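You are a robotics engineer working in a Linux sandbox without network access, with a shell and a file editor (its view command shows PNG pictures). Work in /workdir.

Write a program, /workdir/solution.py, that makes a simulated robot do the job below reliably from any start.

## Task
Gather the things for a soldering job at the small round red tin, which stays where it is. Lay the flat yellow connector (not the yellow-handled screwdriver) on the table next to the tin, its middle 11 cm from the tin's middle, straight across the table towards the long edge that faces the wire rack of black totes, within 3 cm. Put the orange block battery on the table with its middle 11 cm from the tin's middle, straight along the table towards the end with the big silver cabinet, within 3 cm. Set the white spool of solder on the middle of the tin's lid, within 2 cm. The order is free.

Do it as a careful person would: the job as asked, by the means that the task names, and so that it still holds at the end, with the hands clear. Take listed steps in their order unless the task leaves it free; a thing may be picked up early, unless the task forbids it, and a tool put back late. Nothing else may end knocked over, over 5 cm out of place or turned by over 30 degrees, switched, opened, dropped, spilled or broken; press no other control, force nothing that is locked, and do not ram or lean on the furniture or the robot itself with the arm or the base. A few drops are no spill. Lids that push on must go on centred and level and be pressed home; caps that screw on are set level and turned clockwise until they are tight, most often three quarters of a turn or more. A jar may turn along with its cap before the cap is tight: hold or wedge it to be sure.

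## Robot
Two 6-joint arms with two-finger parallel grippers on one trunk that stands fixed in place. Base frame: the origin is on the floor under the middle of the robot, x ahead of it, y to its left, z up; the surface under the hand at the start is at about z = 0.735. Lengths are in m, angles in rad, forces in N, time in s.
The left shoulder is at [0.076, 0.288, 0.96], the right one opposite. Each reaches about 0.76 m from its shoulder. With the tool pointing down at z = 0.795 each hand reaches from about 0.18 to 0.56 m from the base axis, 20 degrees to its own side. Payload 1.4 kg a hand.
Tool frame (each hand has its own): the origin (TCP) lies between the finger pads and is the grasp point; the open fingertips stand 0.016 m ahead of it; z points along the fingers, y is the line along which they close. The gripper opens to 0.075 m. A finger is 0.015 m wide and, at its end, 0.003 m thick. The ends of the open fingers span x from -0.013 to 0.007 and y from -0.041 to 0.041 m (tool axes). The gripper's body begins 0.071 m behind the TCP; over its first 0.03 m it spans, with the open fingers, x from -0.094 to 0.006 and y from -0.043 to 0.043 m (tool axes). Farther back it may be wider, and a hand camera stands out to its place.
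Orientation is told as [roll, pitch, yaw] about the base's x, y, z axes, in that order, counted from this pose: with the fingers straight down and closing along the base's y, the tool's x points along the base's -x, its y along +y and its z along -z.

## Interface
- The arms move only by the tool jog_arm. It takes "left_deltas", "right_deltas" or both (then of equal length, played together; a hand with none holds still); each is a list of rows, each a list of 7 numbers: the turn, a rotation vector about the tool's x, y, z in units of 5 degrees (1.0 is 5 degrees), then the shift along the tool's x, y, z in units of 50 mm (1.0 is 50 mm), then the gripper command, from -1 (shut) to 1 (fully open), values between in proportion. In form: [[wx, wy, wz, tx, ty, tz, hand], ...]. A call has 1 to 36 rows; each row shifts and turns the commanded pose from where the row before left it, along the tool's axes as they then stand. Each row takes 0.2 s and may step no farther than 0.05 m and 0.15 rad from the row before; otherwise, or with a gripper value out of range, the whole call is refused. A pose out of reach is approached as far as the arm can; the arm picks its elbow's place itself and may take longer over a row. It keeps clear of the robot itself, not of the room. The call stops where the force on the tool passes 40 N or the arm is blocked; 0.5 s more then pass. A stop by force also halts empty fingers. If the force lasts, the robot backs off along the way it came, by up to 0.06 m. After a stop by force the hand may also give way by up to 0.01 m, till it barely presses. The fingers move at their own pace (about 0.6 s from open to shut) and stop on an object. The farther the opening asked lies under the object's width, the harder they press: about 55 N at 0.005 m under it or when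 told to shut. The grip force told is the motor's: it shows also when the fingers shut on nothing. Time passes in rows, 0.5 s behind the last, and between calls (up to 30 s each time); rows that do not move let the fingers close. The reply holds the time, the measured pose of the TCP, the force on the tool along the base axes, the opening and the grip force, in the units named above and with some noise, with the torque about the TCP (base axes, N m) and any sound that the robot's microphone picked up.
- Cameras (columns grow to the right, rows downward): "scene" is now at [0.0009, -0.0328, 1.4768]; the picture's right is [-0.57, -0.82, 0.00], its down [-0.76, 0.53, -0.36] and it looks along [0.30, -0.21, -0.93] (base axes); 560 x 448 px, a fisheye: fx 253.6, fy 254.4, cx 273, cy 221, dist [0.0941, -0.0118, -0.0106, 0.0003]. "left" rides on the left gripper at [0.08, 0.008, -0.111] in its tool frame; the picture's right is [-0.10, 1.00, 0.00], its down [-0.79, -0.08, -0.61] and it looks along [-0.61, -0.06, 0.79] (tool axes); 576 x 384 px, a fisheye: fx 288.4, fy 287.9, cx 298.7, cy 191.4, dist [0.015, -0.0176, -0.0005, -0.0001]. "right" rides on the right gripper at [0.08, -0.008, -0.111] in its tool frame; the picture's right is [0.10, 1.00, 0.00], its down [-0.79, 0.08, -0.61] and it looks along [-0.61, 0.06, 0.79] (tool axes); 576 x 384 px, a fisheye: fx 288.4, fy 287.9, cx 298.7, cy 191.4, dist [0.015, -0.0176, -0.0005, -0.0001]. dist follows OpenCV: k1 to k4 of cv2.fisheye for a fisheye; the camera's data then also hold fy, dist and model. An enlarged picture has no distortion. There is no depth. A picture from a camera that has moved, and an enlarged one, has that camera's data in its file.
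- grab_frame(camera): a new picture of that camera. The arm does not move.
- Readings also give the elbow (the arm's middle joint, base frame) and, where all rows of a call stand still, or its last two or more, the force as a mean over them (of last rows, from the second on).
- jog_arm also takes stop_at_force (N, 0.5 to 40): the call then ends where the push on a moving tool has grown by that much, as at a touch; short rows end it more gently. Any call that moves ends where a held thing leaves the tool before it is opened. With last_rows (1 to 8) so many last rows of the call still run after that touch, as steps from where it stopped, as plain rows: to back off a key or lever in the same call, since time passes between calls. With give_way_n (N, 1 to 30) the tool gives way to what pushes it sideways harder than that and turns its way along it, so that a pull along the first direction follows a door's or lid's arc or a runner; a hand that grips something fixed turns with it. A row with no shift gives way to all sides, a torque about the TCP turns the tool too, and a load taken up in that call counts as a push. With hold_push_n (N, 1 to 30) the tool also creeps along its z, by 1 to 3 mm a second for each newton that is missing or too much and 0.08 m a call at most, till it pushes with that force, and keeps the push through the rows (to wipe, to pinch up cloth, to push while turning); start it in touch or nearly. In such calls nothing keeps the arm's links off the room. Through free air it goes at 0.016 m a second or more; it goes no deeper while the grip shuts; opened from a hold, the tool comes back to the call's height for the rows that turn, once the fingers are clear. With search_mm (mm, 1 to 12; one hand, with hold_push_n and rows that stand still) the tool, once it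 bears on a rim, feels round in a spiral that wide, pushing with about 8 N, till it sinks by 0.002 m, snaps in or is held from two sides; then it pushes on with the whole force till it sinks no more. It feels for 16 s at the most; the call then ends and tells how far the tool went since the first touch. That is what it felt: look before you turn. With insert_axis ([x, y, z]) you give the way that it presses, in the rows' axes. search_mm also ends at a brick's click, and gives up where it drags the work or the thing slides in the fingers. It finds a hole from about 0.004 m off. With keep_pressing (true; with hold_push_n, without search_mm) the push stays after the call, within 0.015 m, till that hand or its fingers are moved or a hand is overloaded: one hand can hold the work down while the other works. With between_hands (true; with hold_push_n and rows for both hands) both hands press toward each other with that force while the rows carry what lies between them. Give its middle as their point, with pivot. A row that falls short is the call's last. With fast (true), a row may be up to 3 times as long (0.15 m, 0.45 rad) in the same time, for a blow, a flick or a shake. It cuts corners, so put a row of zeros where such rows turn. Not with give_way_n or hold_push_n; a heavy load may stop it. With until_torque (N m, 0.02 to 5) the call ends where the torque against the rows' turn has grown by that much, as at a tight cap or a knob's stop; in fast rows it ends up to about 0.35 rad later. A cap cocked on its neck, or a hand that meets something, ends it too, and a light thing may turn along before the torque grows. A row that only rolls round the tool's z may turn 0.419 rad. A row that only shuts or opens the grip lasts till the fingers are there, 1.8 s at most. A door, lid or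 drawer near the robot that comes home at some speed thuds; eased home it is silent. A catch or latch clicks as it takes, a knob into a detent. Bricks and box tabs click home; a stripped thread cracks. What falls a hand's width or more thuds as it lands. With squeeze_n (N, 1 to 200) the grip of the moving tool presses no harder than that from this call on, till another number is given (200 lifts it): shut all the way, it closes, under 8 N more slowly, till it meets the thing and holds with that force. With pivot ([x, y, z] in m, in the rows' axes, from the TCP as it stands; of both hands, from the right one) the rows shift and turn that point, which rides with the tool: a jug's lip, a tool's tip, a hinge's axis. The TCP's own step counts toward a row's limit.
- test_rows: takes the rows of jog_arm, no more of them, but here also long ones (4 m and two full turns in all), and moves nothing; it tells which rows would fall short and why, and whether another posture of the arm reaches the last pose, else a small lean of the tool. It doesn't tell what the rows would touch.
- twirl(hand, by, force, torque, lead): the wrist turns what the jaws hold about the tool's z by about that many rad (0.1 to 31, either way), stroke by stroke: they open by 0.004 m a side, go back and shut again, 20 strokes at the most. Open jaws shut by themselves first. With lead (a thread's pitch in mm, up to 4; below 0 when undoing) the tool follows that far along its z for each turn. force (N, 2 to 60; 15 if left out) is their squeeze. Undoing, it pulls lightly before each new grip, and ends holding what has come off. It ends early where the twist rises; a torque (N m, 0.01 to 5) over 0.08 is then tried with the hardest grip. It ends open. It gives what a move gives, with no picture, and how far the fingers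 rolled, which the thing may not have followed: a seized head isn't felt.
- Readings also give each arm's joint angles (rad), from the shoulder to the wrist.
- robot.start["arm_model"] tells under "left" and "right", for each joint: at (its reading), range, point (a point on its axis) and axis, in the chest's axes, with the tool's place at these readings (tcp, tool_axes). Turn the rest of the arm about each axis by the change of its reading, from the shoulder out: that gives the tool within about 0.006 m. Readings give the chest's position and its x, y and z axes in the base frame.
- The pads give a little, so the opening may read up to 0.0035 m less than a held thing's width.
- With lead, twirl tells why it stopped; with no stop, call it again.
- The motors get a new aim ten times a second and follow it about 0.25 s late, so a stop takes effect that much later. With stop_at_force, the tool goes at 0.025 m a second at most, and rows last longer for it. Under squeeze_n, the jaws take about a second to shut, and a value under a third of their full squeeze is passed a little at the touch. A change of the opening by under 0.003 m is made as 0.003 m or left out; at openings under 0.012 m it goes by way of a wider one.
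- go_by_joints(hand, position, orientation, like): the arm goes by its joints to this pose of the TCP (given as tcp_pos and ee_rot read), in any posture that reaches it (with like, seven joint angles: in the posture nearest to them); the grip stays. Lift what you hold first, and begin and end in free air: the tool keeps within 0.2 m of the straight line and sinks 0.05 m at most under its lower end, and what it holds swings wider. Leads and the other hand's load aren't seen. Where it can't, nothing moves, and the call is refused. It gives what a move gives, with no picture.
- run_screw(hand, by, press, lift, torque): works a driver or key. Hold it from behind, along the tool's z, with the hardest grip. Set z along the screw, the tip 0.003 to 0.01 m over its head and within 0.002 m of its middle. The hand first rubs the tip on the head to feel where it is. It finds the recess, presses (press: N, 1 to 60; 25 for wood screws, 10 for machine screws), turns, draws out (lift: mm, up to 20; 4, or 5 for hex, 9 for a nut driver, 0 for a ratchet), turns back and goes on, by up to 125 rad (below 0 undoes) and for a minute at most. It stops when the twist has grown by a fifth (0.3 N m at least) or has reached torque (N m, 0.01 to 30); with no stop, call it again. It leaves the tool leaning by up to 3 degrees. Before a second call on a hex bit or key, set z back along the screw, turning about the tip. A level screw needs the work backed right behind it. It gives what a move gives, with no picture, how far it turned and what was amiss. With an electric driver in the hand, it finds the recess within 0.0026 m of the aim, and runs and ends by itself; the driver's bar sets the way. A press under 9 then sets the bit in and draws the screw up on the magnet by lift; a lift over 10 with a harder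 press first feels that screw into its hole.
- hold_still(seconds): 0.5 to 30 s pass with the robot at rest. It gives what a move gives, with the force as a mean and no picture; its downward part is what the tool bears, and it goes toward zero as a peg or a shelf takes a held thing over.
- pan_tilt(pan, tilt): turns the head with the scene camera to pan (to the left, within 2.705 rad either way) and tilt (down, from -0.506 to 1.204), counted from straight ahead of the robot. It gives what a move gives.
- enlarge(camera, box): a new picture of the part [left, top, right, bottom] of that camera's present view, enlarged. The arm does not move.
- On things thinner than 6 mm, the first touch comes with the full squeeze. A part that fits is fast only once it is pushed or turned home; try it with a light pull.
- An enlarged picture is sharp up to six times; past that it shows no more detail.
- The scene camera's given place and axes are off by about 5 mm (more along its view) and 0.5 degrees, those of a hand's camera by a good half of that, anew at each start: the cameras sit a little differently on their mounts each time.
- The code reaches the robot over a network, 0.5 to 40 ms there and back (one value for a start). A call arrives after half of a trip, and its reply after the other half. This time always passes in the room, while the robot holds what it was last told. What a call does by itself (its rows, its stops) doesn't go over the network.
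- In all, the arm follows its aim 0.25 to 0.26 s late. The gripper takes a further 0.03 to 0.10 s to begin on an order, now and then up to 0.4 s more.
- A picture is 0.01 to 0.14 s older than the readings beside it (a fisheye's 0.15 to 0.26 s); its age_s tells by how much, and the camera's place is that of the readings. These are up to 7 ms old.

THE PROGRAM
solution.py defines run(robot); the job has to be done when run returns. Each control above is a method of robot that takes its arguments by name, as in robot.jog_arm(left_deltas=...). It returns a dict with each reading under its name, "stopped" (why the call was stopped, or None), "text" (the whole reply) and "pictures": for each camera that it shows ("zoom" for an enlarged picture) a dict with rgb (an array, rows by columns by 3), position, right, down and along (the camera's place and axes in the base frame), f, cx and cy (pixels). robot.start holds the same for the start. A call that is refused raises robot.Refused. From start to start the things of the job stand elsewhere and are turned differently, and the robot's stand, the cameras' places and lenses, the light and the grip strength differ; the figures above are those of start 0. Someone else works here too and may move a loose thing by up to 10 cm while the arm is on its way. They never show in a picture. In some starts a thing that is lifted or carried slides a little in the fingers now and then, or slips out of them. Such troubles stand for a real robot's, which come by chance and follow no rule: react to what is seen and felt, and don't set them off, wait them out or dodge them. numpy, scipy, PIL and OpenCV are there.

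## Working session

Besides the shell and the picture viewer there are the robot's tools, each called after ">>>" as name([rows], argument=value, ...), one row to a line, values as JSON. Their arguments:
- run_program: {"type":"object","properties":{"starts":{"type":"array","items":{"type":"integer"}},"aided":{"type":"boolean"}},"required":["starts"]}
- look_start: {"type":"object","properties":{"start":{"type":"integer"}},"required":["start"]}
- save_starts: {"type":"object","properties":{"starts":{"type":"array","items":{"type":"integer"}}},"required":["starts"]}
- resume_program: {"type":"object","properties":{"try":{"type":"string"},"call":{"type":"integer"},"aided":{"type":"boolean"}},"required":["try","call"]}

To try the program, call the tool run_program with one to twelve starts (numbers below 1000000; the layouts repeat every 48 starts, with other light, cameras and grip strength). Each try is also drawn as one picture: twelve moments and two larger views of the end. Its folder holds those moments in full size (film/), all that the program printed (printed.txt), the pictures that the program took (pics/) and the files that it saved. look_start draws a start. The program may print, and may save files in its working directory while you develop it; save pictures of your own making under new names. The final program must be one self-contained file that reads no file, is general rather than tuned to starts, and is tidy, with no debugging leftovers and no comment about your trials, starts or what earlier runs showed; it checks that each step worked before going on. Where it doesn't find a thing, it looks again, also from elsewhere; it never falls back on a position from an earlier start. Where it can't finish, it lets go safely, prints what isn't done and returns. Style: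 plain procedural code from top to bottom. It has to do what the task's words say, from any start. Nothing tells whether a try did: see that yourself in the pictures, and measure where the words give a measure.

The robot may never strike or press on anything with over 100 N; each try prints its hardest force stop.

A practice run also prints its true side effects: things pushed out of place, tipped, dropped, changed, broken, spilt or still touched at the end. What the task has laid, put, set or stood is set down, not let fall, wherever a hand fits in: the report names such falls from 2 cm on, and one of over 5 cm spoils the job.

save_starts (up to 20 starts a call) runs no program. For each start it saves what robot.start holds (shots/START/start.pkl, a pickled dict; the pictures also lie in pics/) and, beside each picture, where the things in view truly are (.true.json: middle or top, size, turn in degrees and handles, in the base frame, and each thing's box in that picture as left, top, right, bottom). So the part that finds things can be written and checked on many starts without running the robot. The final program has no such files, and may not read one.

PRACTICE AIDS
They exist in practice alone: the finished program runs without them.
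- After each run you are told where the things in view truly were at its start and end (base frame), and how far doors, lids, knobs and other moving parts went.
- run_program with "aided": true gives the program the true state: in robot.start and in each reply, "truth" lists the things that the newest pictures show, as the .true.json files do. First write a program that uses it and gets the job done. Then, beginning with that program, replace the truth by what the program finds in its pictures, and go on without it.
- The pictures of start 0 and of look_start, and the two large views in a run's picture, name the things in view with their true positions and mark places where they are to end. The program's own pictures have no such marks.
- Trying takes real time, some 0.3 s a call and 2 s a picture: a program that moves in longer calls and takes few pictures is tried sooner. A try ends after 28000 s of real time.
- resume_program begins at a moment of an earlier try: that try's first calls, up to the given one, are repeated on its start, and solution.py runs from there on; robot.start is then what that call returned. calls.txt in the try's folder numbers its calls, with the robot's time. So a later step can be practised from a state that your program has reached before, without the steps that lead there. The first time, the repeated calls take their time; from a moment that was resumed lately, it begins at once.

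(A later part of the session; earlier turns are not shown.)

```bash
cd /workdir && cat src/b_vision.py src/c_motion.py
```

```text
# ------------------------------------------------------------------ pictures

def to_pixels(camera, points):
    offset = np.asarray(points, float) - camera["position"]
    x, y, z = offset @ camera["right"], offset @ camera["down"], offset @ camera["along"]
    if camera.get("model") == "fisheye":
        radius = np.hypot(x, y) + 1e-12
        angle = np.minimum(np.arctan2(radius, z), 1.5)
        scale = angle * np.polyval([*camera["dist"][::-1], 1], angle ** 2) / radius
    else:
        scale = 1 / np.maximum(z, 1e-3)
    return np.stack([camera["cx"] + camera["f"] * x * scale,
                     camera["cy"] + camera.get("fy", camera["f"]) * y * scale], -1)


def to_rays(camera, pixels):
    pixels = np.asarray(pixels, float)
    x = (pixels[..., 0] - camera["cx"]) / camera["f"]
    y = (pixels[..., 1] - camera["cy"]) / camera.get("fy", camera["f"])
    z = np.ones_like(x)
    if camera.get("model") == "fisheye":
        radius = angle = np.hypot(x, y) + 1e-12
        for _ in range(10):
            angle = radius / np.polyval([*camera["dist"][::-1], 1], angle ** 2)
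        x, y, z = x * np.sin(angle) / radius, y * np.sin(angle) / radius, np.cos(angle)
    rays = np.stack([x, y, z], -1) @ np.array([camera["right"], camera["down"], camera["along"]])
    return rays / np.linalg.norm(rays, axis=-1, keepdims=True)


def at_height(eye, rays, height):
    """Where rays from the eye come down to a height."""
    return eye + rays * (height - eye[2]) / np.minimum(rays[..., 2:], -1e-3)


def in_view(camera, points, border=2):
    pixels = to_pixels(camera, points)
    ahead = (points - camera["position"]) @ camera["along"]
    inside = (pixels >= border) & (pixels < np.array(camera["rgb"].shape[1::-1]) - border - 1)
    return inside.all(-1) & (ahead > 0.5 * length(points - camera["position"]))


def pixel_rays(camera):
    return to_rays(camera, np.stack(np.indices(camera["rgb"].shape[:2])[::-1], -1))


def moved_camera(camera, shift, turn, pivot):
    """The camera turned about a pivot and shifted."""
    axes = {name: turn @ camera[name] for name in ("right", "down", "along")}
    return {**camera, **axes, "position": pivot + shift + turn @ (camera["position"] - pivot)}


def top_view(views, middle, bearing, pixel, count):
    """What a camera in the place of these views would show of the table, looking straight down.

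    Later views cover earlier ones. The picture's right lies along the bearing.
    """
    eye, right, down = views[0]["position"], level(bearing), level(bearing - np.pi / 2)
    top = {"position": eye, "right": right, "down": down, "along": -UP, "f": (eye[2] - TABLE) / pixel,
           "cx": count / 2 - (middle - eye) @ right / pixel, "cy": count / 2 - (middle - eye) @ down / pixel,
           "rgb": np.zeros((count, count, 3), np.uint8), "seen": np.zeros((count, count), bool)}
    top["spots"] = at_height(eye, pixel_rays(top), TABLE)
    for view in views:
        inside = in_view(view, top["spots"])
        pixels = to_pixels(view, top["spots"]).astype(np.float32)
        top["rgb"][inside] = cv2.remap(view["rgb"], pixels, None, cv2.INTER_CUBIC)[inside]
        top["seen"] |= inside
    return top


def grown(mask, pixels):
    """The mask grown by so many pixels, or shrunk if they are negative."""
    if pixels < 0:
        return ~grown(~mask, -pixels)
    return cv2.distanceTransform((~mask).astype(np.uint8), cv2.DIST_L2, 5) <= pixels


def silhouette(camera, parts):
    """Mask of the pixels of an undistorted picture that these convex parts cover."""
    mask = np.zeros(camera["rgb"].shape[:2], np.uint8)
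    for points in parts:
        ahead = points[(points - camera["position"]) @ camera["along"] > 0.01]
        if len(ahead) > 2:
            cv2.fillConvexPoly(mask, cv2.convexHull(to_pixels(camera, ahead).round().astype(np.int32)), 1)
    return mask > 0


def shape_of(thing):
    return [part @ thing.axes.T + thing.middle for part in PARTS[thing.kind]]


def hue_strength_value(rgb):
    hsv = cv2.cvtColor(cv2.GaussianBlur(rgb.astype(np.float32) / 255, (0, 0), 0.7), cv2.COLOR_RGB2HSV)
    return (hsv[..., 0] + 180) % 360 - 180, hsv[..., 1], hsv[..., 2]


def colour_masks(rgb, kind):
    """Masks of the thing's colour; white is tried at several levels, since the table shines."""
    hue, strength, value = hue_strength_value(rgb)
    if kind == "tin":
        return [(hue > -16) & (hue < 6.5) & (strength > 0.38) & (value > 0.1)]
    if kind == "battery":
        return [(hue >= 6.5) & (hue < 26) & (strength > 0.48) & (value > 0.1)]
    if kind == "connector":
        return [(hue > 43) & (hue < 75) & (strength > 0.38) & (value > 0.25)]
    grey = strength < 0.22
    white = np.percentile(value * grey, 99.5)
    return [grey & (value > part * white) for part in (0.7, 0.8, 0.9)]


def patches(mask, least):
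    """The connected patches of a mask that have at least so many pixels, as masks."""
    count, labels, stats, _ = cv2.connectedComponentsWithStats(mask.astype(np.uint8))
    return [labels == i for i in range(1, count) if stats[i, cv2.CC_STAT_AREA] >= least]


def middle_pixel(patch):
    return np.argwhere(patch).mean(0)[::-1]


def rim_pixels(rgb, patch, holes, hidden):
    """Points on the edge round a patch, without those where something else cuts it off."""
    rims = cv2.findContours(patch.astype(np.uint8), cv2.RETR_LIST if holes else cv2.RETR_EXTERNAL,
                            cv2.CHAIN_APPROX_NONE)[0]
    pixels = np.concatenate(rims)[:, 0]
    inner = ((pixels > 3) & (pixels < np.array(patch.shape[::-1]) - 4)).all(1)
    pixels = pixels[inner & ~hidden[pixels[:, 1], pixels[:, 0]]]
    pixels = pixels[::max(1, len(pixels) // 100)]
    soft = cv2.GaussianBlur(patch.astype(np.float32), (0, 0), 1.5)
    inward = np.stack([cv2.Sobel(soft, -1, 1, 0), cv2.Sobel(soft, -1, 0, 1)], -1)[pixels[:, 1], pixels[:, 0]]
    inward /= np.linalg.norm(inward, axis=1, keepdims=True) + 1e-9
    steps = np.linspace(-3, 3, 13)
    crossing = pixels[:, None] + steps[:, None] * inward[:, None]
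    colours = np.array([ndimage.map_coordinates(plane, crossing.T[::-1], float, order=1) for plane in rgb.transpose(2, 0, 1)])
    change = (np.diff(colours, axis=1) ** 2).sum(0) ** 2 + 1e-9
    return pixels + ((steps[1:] - 0.25) @ change / change.sum(0))[:, None] * inward


def outlines(camera, kind, near, within, hidden):
    """Patches of the thing's colour and of about its size near a place, with their rims as rays."""
    distance = np.linalg.norm(near - camera["position"])
    pixel = distance * ((near - camera["position"]) @ camera["along"] / distance) ** 1.5 / camera["f"]
    size = np.sort(SIZE[kind])
    found = []
    for mask in colour_masks(camera["rgb"], kind):
        mask = cv2.morphologyEx(mask.astype(np.uint8), cv2.MORPH_OPEN, np.ones((3, 3), np.uint8))
        for patch in patches(mask, 0.2 * size[0] * size[1] / pixel ** 2):
            ray = to_rays(camera, middle_pixel(patch))
            rim = rim_pixels(camera["rgb"], patch, kind == "spool", hidden)
            close = np.linalg.norm(camera["position"] + distance * ray - near) < within
            if close and len(rim) > 20 and patch.sum() * pixel ** 2 < 3 * size[1] * size[2]:
                found.append(SimpleNamespace(camera=camera, patch=patch, hidden=hidden, ray=ray,
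                                             rim=to_rays(camera, rim)))
    return found


# --------------------------------------------------- fitting shapes to rims

def rim_gaps(eye, rim, thing):
    """For each part of the thing, how far outside its outline each ray passes."""
    ahead = thing.middle - eye
    distance = np.linalg.norm(ahead)
    across = np.cross(ahead, [0.31, 0.83, 0.46])
    view = np.stack([across, np.cross(ahead, across), ahead], 1)
    view /= np.linalg.norm(view, axis=0)
    seen = rim @ view
    seen = distance * seen[:, :2] / seen[:, 2:]
    gaps = []
    for part in PARTS[thing.kind]:
        points = (part @ thing.axes.T + ahead) @ view
        points = distance * points[:, :2] / np.maximum(points[:, 2:], 1e-3)
        hull = points[cv2.convexHull((1000 * points).astype(np.float32), returnPoints=False)[:, 0]]
        normals = (np.roll(hull, -1, 0) - hull)[:, ::-1] * [1, -1]
        normals /= np.linalg.norm(normals, axis=1, keepdims=True) + 1e-12
        gaps.append((seen @ normals.T - (hull * normals).sum(1)).max(1))
    return np.array(gaps)


def best_fit(gaps_for, spread, start=None, scales=(0.008, 0.003, 0.001, 0.0005)):
    """The values, expected within their spread of zero, that lay the outlines on the rims.

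    gaps_for(values) gives a list of rim_gaps. Rays that fit no outline count less and less.
    """
    spread = np.array(spread, float)
    values = np.zeros(len(spread)) if start is None else np.array(start, float)
    for scale in np.repeat(scales, 4):
        parts = [np.abs(gaps).argmin(0) for gaps in gaps_for(values)]

        def misses(trial):
            return np.concatenate([gaps[part, np.arange(len(part))] for gaps, part in zip(gaps_for(trial), parts)])

        miss = misses(values)
        slopes = np.array([misses(values + step) - miss for step in 1e-4 * np.eye(len(values))]) / 1e-4
        weighted = slopes * 0.3 * scale ** 2 / (scale ** 2 + 0.5 * miss ** 2) ** 2
        values = values - np.linalg.solve(weighted @ slopes.T + np.diag(spread ** -2),
                                          weighted @ miss + values / spread ** 2)
    return values


def match(outline, thing):
    """From 0 to 1: how well a thing explains an outline."""
    camera, parts = outline.camera, shape_of(thing)
    eye = camera["position"]
    fitting = (np.abs(rim_gaps(eye, outline.rim, thing)).min(0) < 0.0012).mean()
    expected = whole = silhouette(camera, parts[:2])
    if thing.kind == "spool":
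        nearest = min(parts[:2], key=lambda part: length(part.mean(0) - eye))
        expected = silhouette(camera, [nearest]) & ~silhouette(camera, parts[2:])
    elif thing.kind == "battery" and (eye - thing.middle) @ thing.axes[:, 2] > SIZE["battery"][2] / 2:
        expected = whole & ~silhouette(camera, parts[1:])
    expected = expected & ~outline.hidden
    covered = (grown(outline.patch, 3) & expected).sum() / max(expected.sum(), 1)
    return fitting * covered * (outline.patch & grown(whole, 2)).sum() / outline.patch.sum()


def shifted(thing, values):
    """The thing slid along the table by two values and turned by the third."""
    return new_thing(thing.kind, thing.middle + [values[0], values[1], 0], turned("z", values[2]) @ thing.axes)


def patch_middle(thing, eye):
    """The point of a thing that is seen in the middle of its patch: of the spool, its near face."""
    axis = thing.axes[:, 2] * SIZE[thing.kind][2] / 2
    return thing.middle + axis * np.sign(axis @ (eye - thing.middle)) * (thing.kind == "spool")


def resting_fit(outline, kind, ground):
    """The thing at rest on a level ground that best explains an outline, and how well it does."""
    eye = outline.camera["position"]
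    best = (0.0, None)
    for rest in RESTS[kind]:
        thing = new_thing(kind, at_height(eye, outline.ray, ground), rest)
        thing.middle[2] += extent(thing, UP) / 2
        count = 1 if kind in ROUND and upright(thing) else 4 if upright(thing) else 8
        for angle in np.arange(count) * np.pi / 4:
            first = shifted(thing, [0, 0, angle])
            seen = patch_middle(first, eye)
            first.middle += at_height(eye, outline.ray, seen[2]) - seen
            values = best_fit(lambda trial: [rim_gaps(eye, outline.rim, shifted(first, trial))], [0.03, 0.03, 1])
            fitted = shifted(first, values)
            score = match(outline, fitted) - (0 if upright(thing) else 0.05)
            if score > best[0]:
                best = (score, fitted)
        if best[0] > 0.9:
            break
    return best


# ------------------------------------------------------------ moving the arms
#
# A pose is a position and a matrix of axes. "Read" poses are what the robot
# tells; "true" poses include the error that the hand's camera has shown.

class Setback(Exception):
    """A step did not work out."""


def new_cell(robot):
    """Everything that is known about the robot and the table."""
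    cell = SimpleNamespace(robot=robot, readings=robot.start, things={}, clutter=None, home_pan=0.0,
                           toward_rack=None, failed=[], held=None,
                           opening={hand: WIDEST for hand in SIDE},
                           error={hand: (np.zeros(3), np.eye(3)) for hand in SIDE})
    cell.command = {hand: read_pose(cell, hand) for hand in SIDE}
    return cell


def read_pose(cell, hand, readings=None):
    readings = readings or cell.readings
    turn = Rotation.from_euler("xyz", readings[hand + "_ee_rot"]).as_matrix()
    return np.array(readings[hand + "_tcp_pos"], float), turn @ FINGERS_DOWN


def true_pose(cell, hand):
    (position, axes), (shift, turn) = read_pose(cell, hand), cell.error[hand]
    return position + shift, turn @ axes


def as_read(cell, hand, pose):
    shift, turn = cell.error[hand]
    return pose[0] - shift, turn.T @ pose[1]


def joints_at(cell, hand, pose):
    return joints_for(hand, *as_read(cell, hand, pose))[0]


def raised(cell, hand, pose, rise):
    """True poses straight above others, as far as the reach allows."""
    position, axes = as_read(cell, hand, pose)
    return within_reach(hand, position + rise * UP, axes)[0] + cell.error[hand][0], pose[1]


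def grip_width(cell, hand):
    return cell.readings[hand + "_grip_width"]


def jog(cell, hand, poses, pace, **options):
    """Lead the command through read poses, by the pace a row at most. Tells why it stopped, if so."""
    position, axes = cell.command[hand]
    rows = []
    for goal, goal_axes in poses:
        twist = vector(axes.T @ goal_axes)
        count = int(max(length(goal - position), length(twist) / 3) / pace) + 1
        for _ in range(count):
            row = [*(twist / count / (5 * DEGREE)), *((goal - position) @ axes / count / 0.05),
                   2 * cell.opening[hand] / WIDEST - 1]
            rows.append([float(value) for value in row])
            axes = axes @ matrix(twist / count)
        position = goal
    for first in range(0, len(rows), 36):
        cell.readings = cell.robot.jog_arm(**{hand + "_deltas": rows[first:first + 36]}, **options)
        if cell.readings["stopped"]:
            cell.command[hand] = read_pose(cell, hand)
            say('STOP', hand, cell.readings["stopped"], cell.readings[hand + "_force"])  #dev
            return cell.readings["stopped"]
    cell.command[hand] = position, axes
    return None


def set_opening(cell, hand, opening):
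    cell.opening[hand] = float(np.clip(opening, 0, WIDEST))
    jog(cell, hand, [cell.command[hand]], 0.01)


def travel(cell, hand, stations, pace=0.045):
    """Move through free air by way of these sets of joint angles."""
    positions, axes = joint_path(hand, joints_for(hand, *cell.command[hand])[0], *stations)
    stopped = jog(cell, hand, list(zip(positions, axes)), pace)
    if stopped or length(read_pose(cell, hand)[0] - positions[-1]) > 0.035:
        raise Setback(f"the {hand} arm did not get through: {stopped or 'it fell short'}")


def step(cell, hand, goal, pace, **options):
    """Shift and turn the command by what lies between the hand and a true pose."""
    (position, axes), (aim, aim_axes) = true_pose(cell, hand), cell.command[hand]
    aim = within_reach(hand, aim + goal[0] - position, goal[1] @ axes.T @ aim_axes)
    return jog(cell, hand, [aim], pace, **options)


def miss_of(cell, hand, goal):
    position, axes = true_pose(cell, hand)
    return length(goal[0] - position) + 0.06 * length(vector(goal[1] @ axes.T))


def ease(cell, hand, goal, within):
    """Go gently to a true pose, making up for the friction of the joints."""
    stops = 0
    for _ in range(8):
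        say('   ease', (true_pose(cell, hand)[0] - goal[0]) * 1000, vector(true_pose(cell, hand)[1] @ goal[1].T) / DEGREE, 'lead', (cell.command[hand][0] - read_pose(cell, hand)[0]) * 1000, cell.readings[hand + "_force"], level=2)  #dev
        if miss_of(cell, hand, goal) < within or stops > 2:
            break
        stops += bool(step(cell, hand, goal, 0.01, stop_at_force=18))
    if miss_of(cell, hand, goal) > within + 0.005:
        raise Setback(f"the {hand} hand did not get to its place")


def lift(cell, hand, rise, pace=0.015):
    position, axes = cell.command[hand]
    stopped = jog(cell, hand, [within_reach(hand, position + part * rise * UP, axes) for part in (0.5, 1)], pace)
    if stopped:
        raise Setback(f"the {hand} hand could not rise: {stopped}")


def park(cell, hand):
    """Take the arm up and to its side, out of the head camera's way."""
    position, axes = cell.command[hand]
    if position[2] < 1.1:
        outward = level(bearing_of(position - SHOULDER[hand]))
        pitch = np.arctan2(-axes[2, 2], axes[:, 2] @ outward)
        easy = matrix(np.cross(UP, outward) * min(1.0 - pitch, 0)) @ axes
        jog(cell, hand, [within_reach(hand, np.r_[position[:2], 1.12], easy)], 0.04)
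    travel(cell, hand, [np.r_[joints_for(hand, *cell.command[hand])[0][0], PARKED[1:]], PARKED])
    position, axes = cell.command[hand]
    orientation = Rotation.from_matrix(axes @ FINGERS_DOWN).as_euler("xyz")
    say('   park lead', (position - read_pose(cell, hand)[0]) * 1000, level=2)  #dev
    cell.readings = cell.robot.go_by_joints(hand=hand, position=position.tolist(),
                                            orientation=orientation.tolist(), like=PARKED.tolist())
    say('   park lead', (position - read_pose(cell, hand)[0]) * 1000, level=2)  #dev
    cell.error[hand] = np.zeros(3), np.eye(3)
```

```bash
cd /workdir && cat src/d_survey.py src/e_plan.py
```

```text
# ------------------------------------------------------- finding the things

HEAD_TILT = 0.85
STEREO_PAN = 1.2
VOXEL, GRID, TALLEST = 0.005, 260, 0.27


def head_view(cell, pan, tilt=HEAD_TILT):
    cell.readings = cell.robot.pan_tilt(pan=float(np.clip(pan, -2.7, 2.7)), tilt=tilt)
    return cell.robot.grab_frame(camera="scene")["pictures"]["scene"]


def hand_camera(cell, hand):
    """The hand's camera as it truly stands now, with its picture from the start."""
    (first, first_axes), (position, axes) = read_pose(cell, hand, cell.robot.start), true_pose(cell, hand)
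    return moved_camera(cell.robot.start["pictures"][hand], position - first, axes @ first_axes.T, first)


def truly_placed(cell, name, picture):
    if name == "scene":
        return picture
    return moved_camera(picture, *cell.error[name], read_pose(cell, name)[0])


def enlarged(cell, name, camera, point, radius):
    """A new picture of what lies within a radius of a point."""
    size = np.array(camera["rgb"].shape[1::-1])
    half = np.clip(camera["f"] * radius / length(point - camera["position"]), 46, 150)
    middle = np.clip(to_pixels(camera, point), half, size - half)
    box = [int(edge) for edge in (*(middle - half), *(middle + half))]
    return truly_placed(cell, name, cell.robot.enlarge(camera=name, box=box)["pictures"]["zoom"])


def behind_robot(cell, camera):
    """Mask of the pixels that the robot covers."""
    parts = [corners(size) + middle for middle, size in BODY]
    for hand in SIDE:
        pose = true_pose(cell, hand)
        fingers = [carried(pose, finger_points(grip_width(cell, hand), side)) for side in (1, -1)]
        if length(camera["position"] - pose[0]) < 0.16:
            rail = carried(pose, corners([0.1, 0.09, 0.01]) + [-0.044, 0, -0.073])
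            parts += fingers + [rail]
        else:
            links = np.r_[[SHOULDER[hand]], pose_for(hand, joints_at(cell, hand, pose))[2]]
            ball = block([0.08] * 3, 0.04)
            parts += [np.r_[start + ball, end + ball] for start, end in zip(links, links[1:])]
            parts.append(np.concatenate(fingers + [carried(pose, hand_points(hand))]))
    return grown(silhouette(camera, parts), int(0.014 * camera["f"]))


def hidden_pixels(cell, camera, kind, place):
    """Mask of the pixels where the robot, another thing or the clutter may hide this place."""
    eye = camera["position"]
    parts = [part for thing in cell.things.values() for part in shape_of(thing)
             if thing.kind != kind and length(thing.middle - eye) < length(place - eye)]
    if cell.clutter:
        tops = cell.clutter.tops
        tops = tops[(apart(tops, eye) < apart(place, eye) - 0.02) & (apart(tops, place) < 0.2)]
        parts += [corners([VOXEL, VOXEL, top[2] - TABLE]) + top - (top[2] - TABLE) / 2 * UP for top in tops]
    return behind_robot(cell, camera) | grown(silhouette(camera, parts), int(0.003 * camera["f"]))


def hints(cell, view, kind):
    """Places within reach where a view shows a patch of the thing's colour, the best size first."""
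    top = top_view([view], np.array([0.4, 0.0, TABLE]), 0.0, 0.002, 1000)
    reachable = np.minimum(*(apart(top["spots"], place) for place in SHOULDER.values())) < 0.9
    free = top["seen"] & reachable & ~grown(behind_robot(cell, top), -4)
    expected = np.prod(np.sort(SIZE[kind])[1:]) / 0.002 ** 2
    mask = colour_masks(top["rgb"] * free[..., None], kind)[-1]
    found = sorted((abs(np.log(patch.sum() / expected)), tuple(middle_pixel(patch)))
                   for patch in patches(grown(grown(mask, -1), 1), 0.06 * expected) if patch.sum() < 4 * expected)
    return [at_height(top["position"], to_rays(top, pixel), TABLE + 0.02) for _, pixel in found[:4]]


def find(cell, name, view, kind):
    """Look for a thing in a view, first where it was last. Tells whether it was found."""
    last = [cell.things[kind].middle] if kind in cell.things else []
    best, best_score = None, 0.5
    for place in last + hints(cell, view, kind):
        if best_score > 0.75 or not in_view(view, place):
            continue
        close = enlarged(cell, name, view, place, 0.1)
        for outline in outlines(close, kind, place, 0.08, hidden_pixels(cell, close, kind, place)):
            fits = [resting_fit(outline, kind, TABLE)]
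            if kind == "spool" and "tin" in cell.things:
                score, thing = resting_fit(outline, kind, TABLE + SIZE["tin"][2])
                if thing and apart(thing.middle, cell.things["tin"].middle) < 0.035:
                    fits.append((score, thing))
            for score, thing in fits:
                if score > best_score:
                    best, best_score = thing, score
    say('find', name, kind, best and describe(cell, best), round(best_score, 2), level=1 if best else 0)  #dev
    if best:
        cell.things[kind] = best
    return best is not None


def survey(cell, kinds):
    """Find these things with the head from several sides, then with the hands. Tells which are missing."""
    missing = list(kinds)
    for pan in cell.home_pan, -0.8, 0.8:
        if missing:
            view = head_view(cell, pan)
            missing = [kind for kind in missing if not find(cell, "scene", view, kind)]
    for hand, reach, across, tilt in SEARCH_POSES:
        if missing:
            position = np.array([reach, SIDE[hand] * across, 1.0])
            pose = position, tool_axes(bearing_of(position - SHOULDER[hand]), tilt)
            joints = joints_for(hand, *pose)[0]
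            travel(cell, hand, [np.r_[joints[0], PARKED[1:]], joints])
            view = cell.robot.grab_frame(camera=hand)["pictures"][hand]
            missing = [kind for kind in missing if not find(cell, hand, view, kind)]
            park(cell, hand)
    for kind in missing:
        cell.things.pop(kind, None)
    return missing


SEARCH_POSES = [("left", 0.33, 0.1, -0.45), ("right", 0.33, 0.1, -0.45),
                ("left", 0.45, 0.25, 0.0), ("right", 0.45, 0.25, 0.0)]


# ----------------------------------------------- the table and its clutter

def bare_table(top, free, tin):
    """Mask of the pixels of a top view that show the bare table: its colour, and no edges."""
    pixel = (top["position"][2] - TABLE) / top["f"]
    shades = cv2.GaussianBlur(np.log(top["rgb"] + np.float32(8)), (0, 0), 1.2)
    shades -= np.median(shades[free & (apart(top["spots"], tin.middle) < 0.25)], axis=0)
    light = shades.mean(-1)
    like = free & (np.abs(shades - light[..., None]).max(-1) < 0.09) & (light > -0.55) & (light < 0.7)
    like &= ndimage.gaussian_gradient_magnitude(light, 1.0) < 0.03
    inner = grown(like, -int(0.007 / pixel))
    return like & grown(np.any(patches(inner, (0.12 / pixel) ** 2), axis=0), int(0.008 / pixel))


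def across_table(cell):
    """The bearing square to the table's long edges, one way or the other."""
    tin = cell.things["tin"]
    top = top_view([head_view(cell, bearing_of(tin.middle))], tin.middle, 0.0, 0.003, 600)
    free = top["seen"] & ~behind_robot(cell, top)
    whole = ndimage.binary_fill_holes(bare_table(top, free, tin))
    edge = top["spots"][whole & ~grown(whole, -1) & grown(free, -4)]
    bearings = np.arange(720) * np.pi / 720
    lines = ((edge - tin.middle) @ level(bearings).T / 0.002 + 1000).astype(int)
    votes = [np.convolve(np.bincount(line), [1, 2, 2, 1]).max() for line in lines.T]
    show('edge', top["rgb"], whole & ~grown(whole, -1) & grown(free, -4), ~free)  #dev
    return bearings[np.argmax(votes)]


def find_rack(cell):
    """The way across the table toward the rack: the side with the totes' yellow lids."""
    across = across_table(cell)
    for tilt in 0.45, 0.15:
        lids = []
        for bearing in across, across - np.pi:
            view = head_view(cell, bearing, tilt)
            hue, strength, value = hue_strength_value(view["rgb"])
            yellow = (hue > 45) & (hue < 70) & (strength > 0.5) & (value > 0.3)
            lids.append((yellow & (pixel_rays(view) @ level(bearing) > 0.75)).sum())
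        say('rack', np.round(across / DEGREE, 1), lids)  #dev
        if max(lids) > 100 + 3 * min(lids):
            return level(across - np.pi * np.argmax(lids))
    raise Setback("the rack of totes was not found")


def aligned(top, other, bare):
    """The other top view's picture, laid onto this one by the grain of the bare table."""
    grains = []
    for rgb in top["rgb"], other["rgb"]:
        light = np.log(rgb.mean(-1, dtype=np.float32) + 20)
        grains.append(np.clip(cv2.GaussianBlur(light, (0, 0), 1.5) - cv2.GaussianBlur(light, (0, 0), 7), -0.02, 0.02))
    likeness = cv2.matchTemplate(np.pad(grains[1] * bare, 20), grains[0] * bare, cv2.TM_CCORR)
    shift = np.array(cv2.minMaxLoc(likeness)[3]) - 20
    warp = np.c_[np.eye(2), shift].astype(np.float32)
    stop = cv2.TERM_CRITERIA_COUNT | cv2.TERM_CRITERIA_EPS, 30, 1e-4
    try:
        warp = cv2.findTransformECC(*grains, warp.copy(), cv2.MOTION_AFFINE, stop, bare.astype(np.uint8), 1)[1]
    except cv2.error:
        print("The two views of the table are matched by a shift only.")
    say('warp', shift, warp.ravel(), level=1)  #dev
    return cv2.warpAffine(other["rgb"], warp, bare.shape[::-1], flags=cv2.INTER_CUBIC | cv2.WARP_INVERSE_MAP)


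def stereo_heights(top, other, bare):
    """For each pixel of a top view, how high over the table the two views put it."""
    pair = [cv2.GaussianBlur(np.clip((np.log(rgb + np.float32(20)) - 3) * 95, 0, 255), (0, 0), 0.7).astype(np.uint8)
            for rgb in (top["rgb"], aligned(top, other, bare))]
    matcher = cv2.StereoSGBM_create(minDisparity=-4, numDisparities=32, blockSize=5, P1=200, P2=2400,
                                    mode=cv2.STEREO_SGBM_MODE_HH)
    depth = top["position"][2] - TABLE
    slip = cv2.medianBlur(np.maximum(matcher.compute(*pair), 0).astype(np.float32), 5) / 16 * depth / top["f"]
    return depth * slip / (apart(top["position"], other["position"]) + slip)


def column_heights(top, feet, mask):
    """How tall a column on each foot could be without leaving a mask of the top view."""
    heights, standing = np.zeros(feet.shape[:2]), np.ones(feet.shape[:2], bool)
    for height in np.arange(0.002, TALLEST, 0.003):
        pixels = to_pixels(top, feet + height * UP).round().astype(int).clip(0, len(mask) - 1)
        standing &= mask[pixels[..., 1], pixels[..., 0]]
        heights[standing] = height
    return heights


def clutter_heights(cell, feet, top, other):
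    """The clutter's height on each foot of a grid.

    Small things are measured by stereo. Large ones are too plain for that,
    and are taken to be as tall as they could be.
    """
    eye = top["position"]
    free = top["seen"] & other["seen"] & ~behind_robot(cell, top)
    bare = bare_table(top, free, cell.things["tin"])
    own = grown(silhouette(top, [part for thing in cell.things.values() for part in shape_of(thing)]), 7)
    if "connector" in cell.things:
        grey = hue_strength_value(top["rgb"])[1] < 0.25
        own &= ~(grey & grown(silhouette(top, shape_of(cell.things["connector"])), -2))

    edges = np.percentile(top["spots"][bare] @ cell.toward_rack, [0.1, 99.9])

    def on_table(points):
        return np.abs(points @ cell.toward_rack - edges.mean()) < np.ptp(edges) / 2 - 0.015

    small = grown(~bare, -3) & free & ~own & on_table(top["spots"])
    rise = stereo_heights(top, other, grown(bare, -8))[small]
    points = eye + (top["spots"][small] - eye) * (1 - rise[:, None] / (eye[2] - TABLE))
    index = tuple(((points - feet[0, 0]) / VOXEL).round().astype(int)[:, :2].clip(0, GRID - 1).T)
    heights, support = np.zeros((2, GRID, GRID))
    np.maximum.at(heights, index, rise)
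    np.add.at(support, index, 1)
    heights = np.minimum(heights * (support > 5), column_heights(top, feet, grown(~bare, 1)))
    heights = ndimage.median_filter(ndimage.grey_closing(heights, 3), 3)

    large = grown(grown(~bare & ~own, -45), 45)
    in_sight = (column_heights(top, feet, free) > 0) & on_table(feet)
    heights = np.maximum(heights, ndimage.grey_opening(column_heights(top, feet, large) * in_sight, 5))
    heights[heights < 0.008] = 0
    for thing in cell.things.values():
        heights[thing_distance(feet + (thing.middle[2] - TABLE) * UP, thing) < 0.006] = 0
    show('bare', top["rgb"], small, ~free)  #dev
    return heights


def map_clutter(cell):
    """Measure what else stands on the table, and how far each point above the table is from it."""
    tin = cell.things["tin"].middle
    middle = np.mean([thing.middle for thing in cell.things.values()], axis=0)
    ahead = bearing_of(tin)
    tiles = [middle + 0.24 * level(ahead + (quarter + 0.5) * np.pi / 2) for quarter in range(4)]
    views = []
    for pan in cell.home_pan + np.copysign(STEREO_PAN, ahead - cell.home_pan), cell.home_pan:
        view = head_view(cell, pan)
        views.insert(0, [view] + [enlarged(cell, "scene", view, tile, 0.23) for tile in tiles])
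    baseline = bearing_of(views[1][0]["position"] - views[0][0]["position"])
    offsets = (np.stack(np.indices((GRID, GRID)), -1) - GRID / 2) * VOXEL
    feet = np.dstack([tin[:2] + offsets, np.full((GRID, GRID), TABLE)])
    heights = clutter_heights(cell, feet, *(top_view(group, tin, baseline, 0.001, 1300) for group in views))
    solid = (np.arange(0, TALLEST + 0.05, VOXEL) < heights[..., None] + VOXEL / 2) & (heights[..., None] > 0)
    cell.clutter = SimpleNamespace(corner=feet[0, 0], tops=(feet + heights[..., None] * UP)[heights > 0],
                                   distance=ndimage.distance_transform_edt(~solid, VOXEL).astype(np.float32))
    show_heights(heights)  #dev


# ----------------------------------------------------------------- planning
#
# A "hold" is a thing as it lies in the tool frame. Costs grow from 0 where
# there is ample room to infinity where there is too little.

PAD = np.array([-0.004, 0.0, 0.007])
LOOK_HEIGHTS = 0.12, 0.055
CARRY_HEIGHTS = 0.06, 0.09, 0.12, 0.16

# The ways each thing may be left, and what they cost.
ENDS = {"connector": [(np.eye(3), 0), (turned("x", np.pi), 0)],
        "spool": [(np.eye(3), 0), (turned("x", np.pi), 0)],
        "battery": [(np.eye(3), 0)] + [(turned("y", np.pi / 2) @ turned("z", face * np.pi / 2), 10) for face in range(4)]}


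def shortfall(value, least, ample):
    return np.where(value < least, np.inf, (np.maximum(ample - value, 0) / (ample - least)) ** 2)


def picked(pose, index):
    return pose[0][index], pose[1][index]


def hold_of(thing, pose):
    position, axes = pose
    return new_thing(thing.kind, np.einsum("...i,...ij->...j", thing.middle - position, axes),
                     np.swapaxes(axes, -1, -2) @ thing.axes)


def held_thing(hold, pose):
    position, axes = pose
    return new_thing(hold.kind, position + axes @ hold.middle, axes @ hold.axes)


def pose_on(thing, hold):
    """The TCP pose that has this hold on a thing."""
    axes = thing.axes @ hold.axes.T
    return thing.middle - axes @ hold.middle, axes


def gaps(cell, points, without, body=True):
    """How near each set of points comes to the clutter, the other things and the robot's body."""
    index = np.moveaxis((points - cell.clutter.corner) / VOXEL, -1, 0)
    found = [ndimage.map_coordinates(cell.clutter.distance, index, order=1, mode="nearest") - VOXEL / 2]
    found += [thing_distance(points, thing) for thing in cell.things.values() if thing.kind not in without]
    found += [box_distance(points, middle, np.eye(3), size) - 0.008 for middle, size in BODY if body]
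    return np.min(found, axis=(0, -1))


def reach_cost(cell, hand, pose):
    joints, spare = joints_for(hand, *as_read(cell, hand, pose))
    margin = np.minimum(joints - LOWEST, HIGHEST - joints).min(-1)
    twisted = (joints[..., 5] - np.pi / 2) ** 2 + joints[..., 6] ** 2
    return shortfall(spare, 0.0003, 0.04) + shortfall(margin, 0.03, 0.2) + 0.15 * twisted


def table_cost(hand, pose):
    position, axes = pose
    body, tips = ((axes[..., 2, :] @ points.T).min(-1) + position[..., 2] - TABLE
                  for points in (hand_points(hand), both_fingers(0.045)))
    return 3 * shortfall(body, 0.003, 0.025) + 0.5 * shortfall(tips, 0.0, 0.007)


def room_cost(cell, hand, pose, opening, kind, ample=0.03):
    """For how near the hand and the arm come to anything but the thing of this kind."""
    links = pose_for(hand, joints_at(cell, hand, pose))[2]
    return (4 * shortfall(gaps(cell, carried(pose, hand_points(hand)), [kind]), 0.002, ample)
            + 3 * shortfall(gaps(cell, carried(pose, both_fingers(opening)), [kind]), 0.002, ample - 0.01)
            + 2 * shortfall(gaps(cell, links, [kind], body=False), 0.035, 0.035 + ample))


def column_cost(cell, hand, pose, opening, kind):
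    """For the room at these poses and on the way down to them."""
    stations = [pose] + [raised(cell, hand, pose, rise) for rise in LOOK_HEIGHTS]
    reached = np.isfinite([reach_cost(cell, hand, station) for station in stations]).all(0)
    return np.where(reached, np.max([room_cost(cell, hand, station, opening, kind) for station in stations], 0), np.inf)


def turning_cost(axes, other):
    """From 0 to 1 as two orientations differ."""
    return np.sqrt(np.maximum(3 - (axes * other).sum((-1, -2)), 0)) / 2


def grips_for(thing):
    """TCP poses and openings that grip a thing, and what each costs for being askew or off the middle."""
    if thing.kind in ROUND and upright(thing):
        faces = np.arange(36) * np.pi / 18
    else:
        lines = [axis for axis in thing.axes.T if abs(axis[2]) < 0.5 and extent(thing, axis) < 0.06]
        faces = [bearing_of(line) + turn for line in lines for turn in (np.pi / 2, -np.pi / 2)]
    skews, banks, slides, margins = {
        "connector": (range(-24, 25, 8), range(-20, 21, 10), np.linspace(-0.9, 0.9, 13), [0.028]),
        "battery": ([-10, 0, 10], [0], [-0.4, 0, 0.4], [0.03, 0.018]),
        "spool": ([0], [0], [0], [0.03])}[thing.kind]
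    rises = [0.002, 0.005, 0.008] + [0.012] * int(extent(thing, UP) > 0.03)
    face, skew, bank, tilt, slide, rise, margin = np.array(list(product(
        faces, skews, banks, range(-48, 63, 3), slides, rises, margins))).T
    axes = tool_axes(face + skew * DEGREE, tilt * DEGREE, bank * DEGREE)
    pad = thing.middle + (slide * extent(thing, level(face)) / 2)[:, None] * level(face) + rise[:, None] * UP
    width = extent(thing, level(face + np.pi / 2))
    cost = ((skew / 22) ** 2 + (bank / 16) ** 2 + ((tilt - 15) / 80) ** 2 + 0.8 * slide ** 2 + 3 * slide ** 8
            + (rise / 0.015) ** 2 + 3 * width)
    return (pad - axes @ PAD, axes), np.minimum(width + margin, WIDEST), cost


def placings(cell, hand, hold, spot, count, leans):
    """TCP poses that set held things down on a spot, turned many ways, and their costs for reach and table."""
    ends, costs, lean = zip(*[(turned("z", 2 * np.pi * yaw / count) @ rest, cost + (lean / 7) ** 2, lean)
                              for rest, cost in ENDS[hold.kind] for yaw in range(count) for lean in leans])
    middle, own = hold.middle[..., None, :], hold.axes[..., None, :, :]
    axes = np.array(ends) @ np.swapaxes(own, -1, -2) @ turned("y", np.array(lean) * DEGREE)
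    height = extent(new_thing(hold.kind, spot, axes @ own), UP)
    pose = spot + height[..., None] / 2 * UP - (axes @ middle[..., None])[..., 0], axes
    return pose, costs + reach_cost(cell, hand, pose) + table_cost(hand, pose)


def best_placing(cell, hand, hold, spot, opening, start):
    """The best TCP pose to set a held thing down on a spot, coming from a pose, and its cost."""
    leans = [0, -4, 4, -8, 8, -14, 14] if hold.kind == "connector" else [0, -3, 3]
    pose, cost = placings(cell, hand, hold, spot, 36, leans)
    cost = cost + turning_cost(pose[1], start[1])
    best = np.argsort(cost)[:100]
    pose, cost = picked(pose, best), cost[best]
    beside = [hold.kind] + ["tin"] * int(spot[2] > TABLE)
    cost = cost + column_cost(cell, hand, pose, opening, hold.kind)
    cost = cost + 3 * shortfall(gaps(cell, carried(pose, surface(hold)), beside), 0.002, 0.02)
    return picked(pose, cost.argmin()), cost.min()


def best_carry(cell, hand, hold, start, end):
    """The poses over the start and the end between which a thing is best carried, and the cost."""
    options = []
    for height in CARRY_HEIGHTS:
        bottoms = [carried(pose, surface(hold))[:, 2].min() for pose in (start, end)]
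        over = [raised(cell, hand, pose, max(TABLE + height - bottom, least))
                for pose, bottom, least in zip((start, end), bottoms, (0, 0.045))]
        path = joint_path(hand, *(joints_for(hand, *pose)[0] for pose in over))
        load = carried(path, surface(hold))
        cost = (room_cost(cell, hand, path, extent(hold, np.eye(3)[1]), hold.kind, 0.04) + table_cost(hand, path)
                + 4 * shortfall(np.minimum(gaps(cell, load, [hold.kind]), load[..., 2].min(-1) - TABLE), 0.008, 0.04))
        options.append((over, cost.max() + 6 * height))
    return min(options, key=lambda option: option[1])


def way_in(cell, hand, pose):
    """Joint angles from the parked arm to a pose: first round, then down."""
    joints = joints_at(cell, hand, pose)
    return [np.r_[joints[0], PARKED[1:]], joints]


def best_grips(cell, hand, thing, spot, facing):
    """The most promising grips of a hand for moving a thing to a spot: their cost, pose and opening."""
    pose, opening, cost = grips_for(thing)
    cost = cost + reach_cost(cell, hand, pose) + table_cost(hand, pose)
    if facing is not None:
        cost = cost + 2 * turning_cost(pose[1], facing)
    for kind, failed_hand, axes in cell.failed:
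        cost = cost + 3 * (kind == thing.kind and failed_hand == hand) * (turning_cost(pose[1], axes) < 0.15)
    keep = np.argsort(cost)[:6000]
    onward = placings(cell, hand, hold_of(thing, picked(pose, keep)), spot, 12, [0])[1].min(-1)
    order = np.argsort(cost[keep] + onward)[:2500]
    keep, onward = keep[order], onward[order]
    pose, opening, cost = picked(pose, keep), opening[keep], cost[keep]
    straddle = thing_distance(carried(pose, both_fingers(opening)), thing).min(-1)
    cost = cost + column_cost(cell, hand, pose, opening, thing.kind) + shortfall(straddle, 0.004, 0.014)
    return [(cost[i], picked(pose, i), opening[i]) for i in np.argsort(cost + onward)[:200:8]
            if np.isfinite(cost[i] + onward[i])]


def best_plan(cell, thing, spot, hands, facing=None):
    """The best way to move a thing to a spot, or None. With facing, grips near those tool axes are preferred."""
    best = None
    for hand in hands:
        for cost, pose, opening in best_grips(cell, hand, thing, spot, facing):
            if best and cost > best.cost:
                continue
            hold = hold_of(thing, pose)
            end, placing_cost = best_placing(cell, hand, hold, spot, opening, pose)
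            path = joint_path(hand, *way_in(cell, hand, raised(cell, hand, pose, LOOK_HEIGHTS[0])))
            cost = cost + placing_cost + room_cost(cell, hand, path, WIDEST, None, 0.04).max()
            if cost < (best.cost if best else np.inf):
                cost = cost + best_carry(cell, hand, hold, pose, end)[1]
            if cost < (best.cost if best else np.inf):
                best = SimpleNamespace(hand=hand, hold=hold, opening=opening, spot=spot, cost=cost)
                best.note = (placing_cost, end)  #dev
    say('plan', thing.kind, best and tell_plan(cell, thing, best))  #dev
    return best
```

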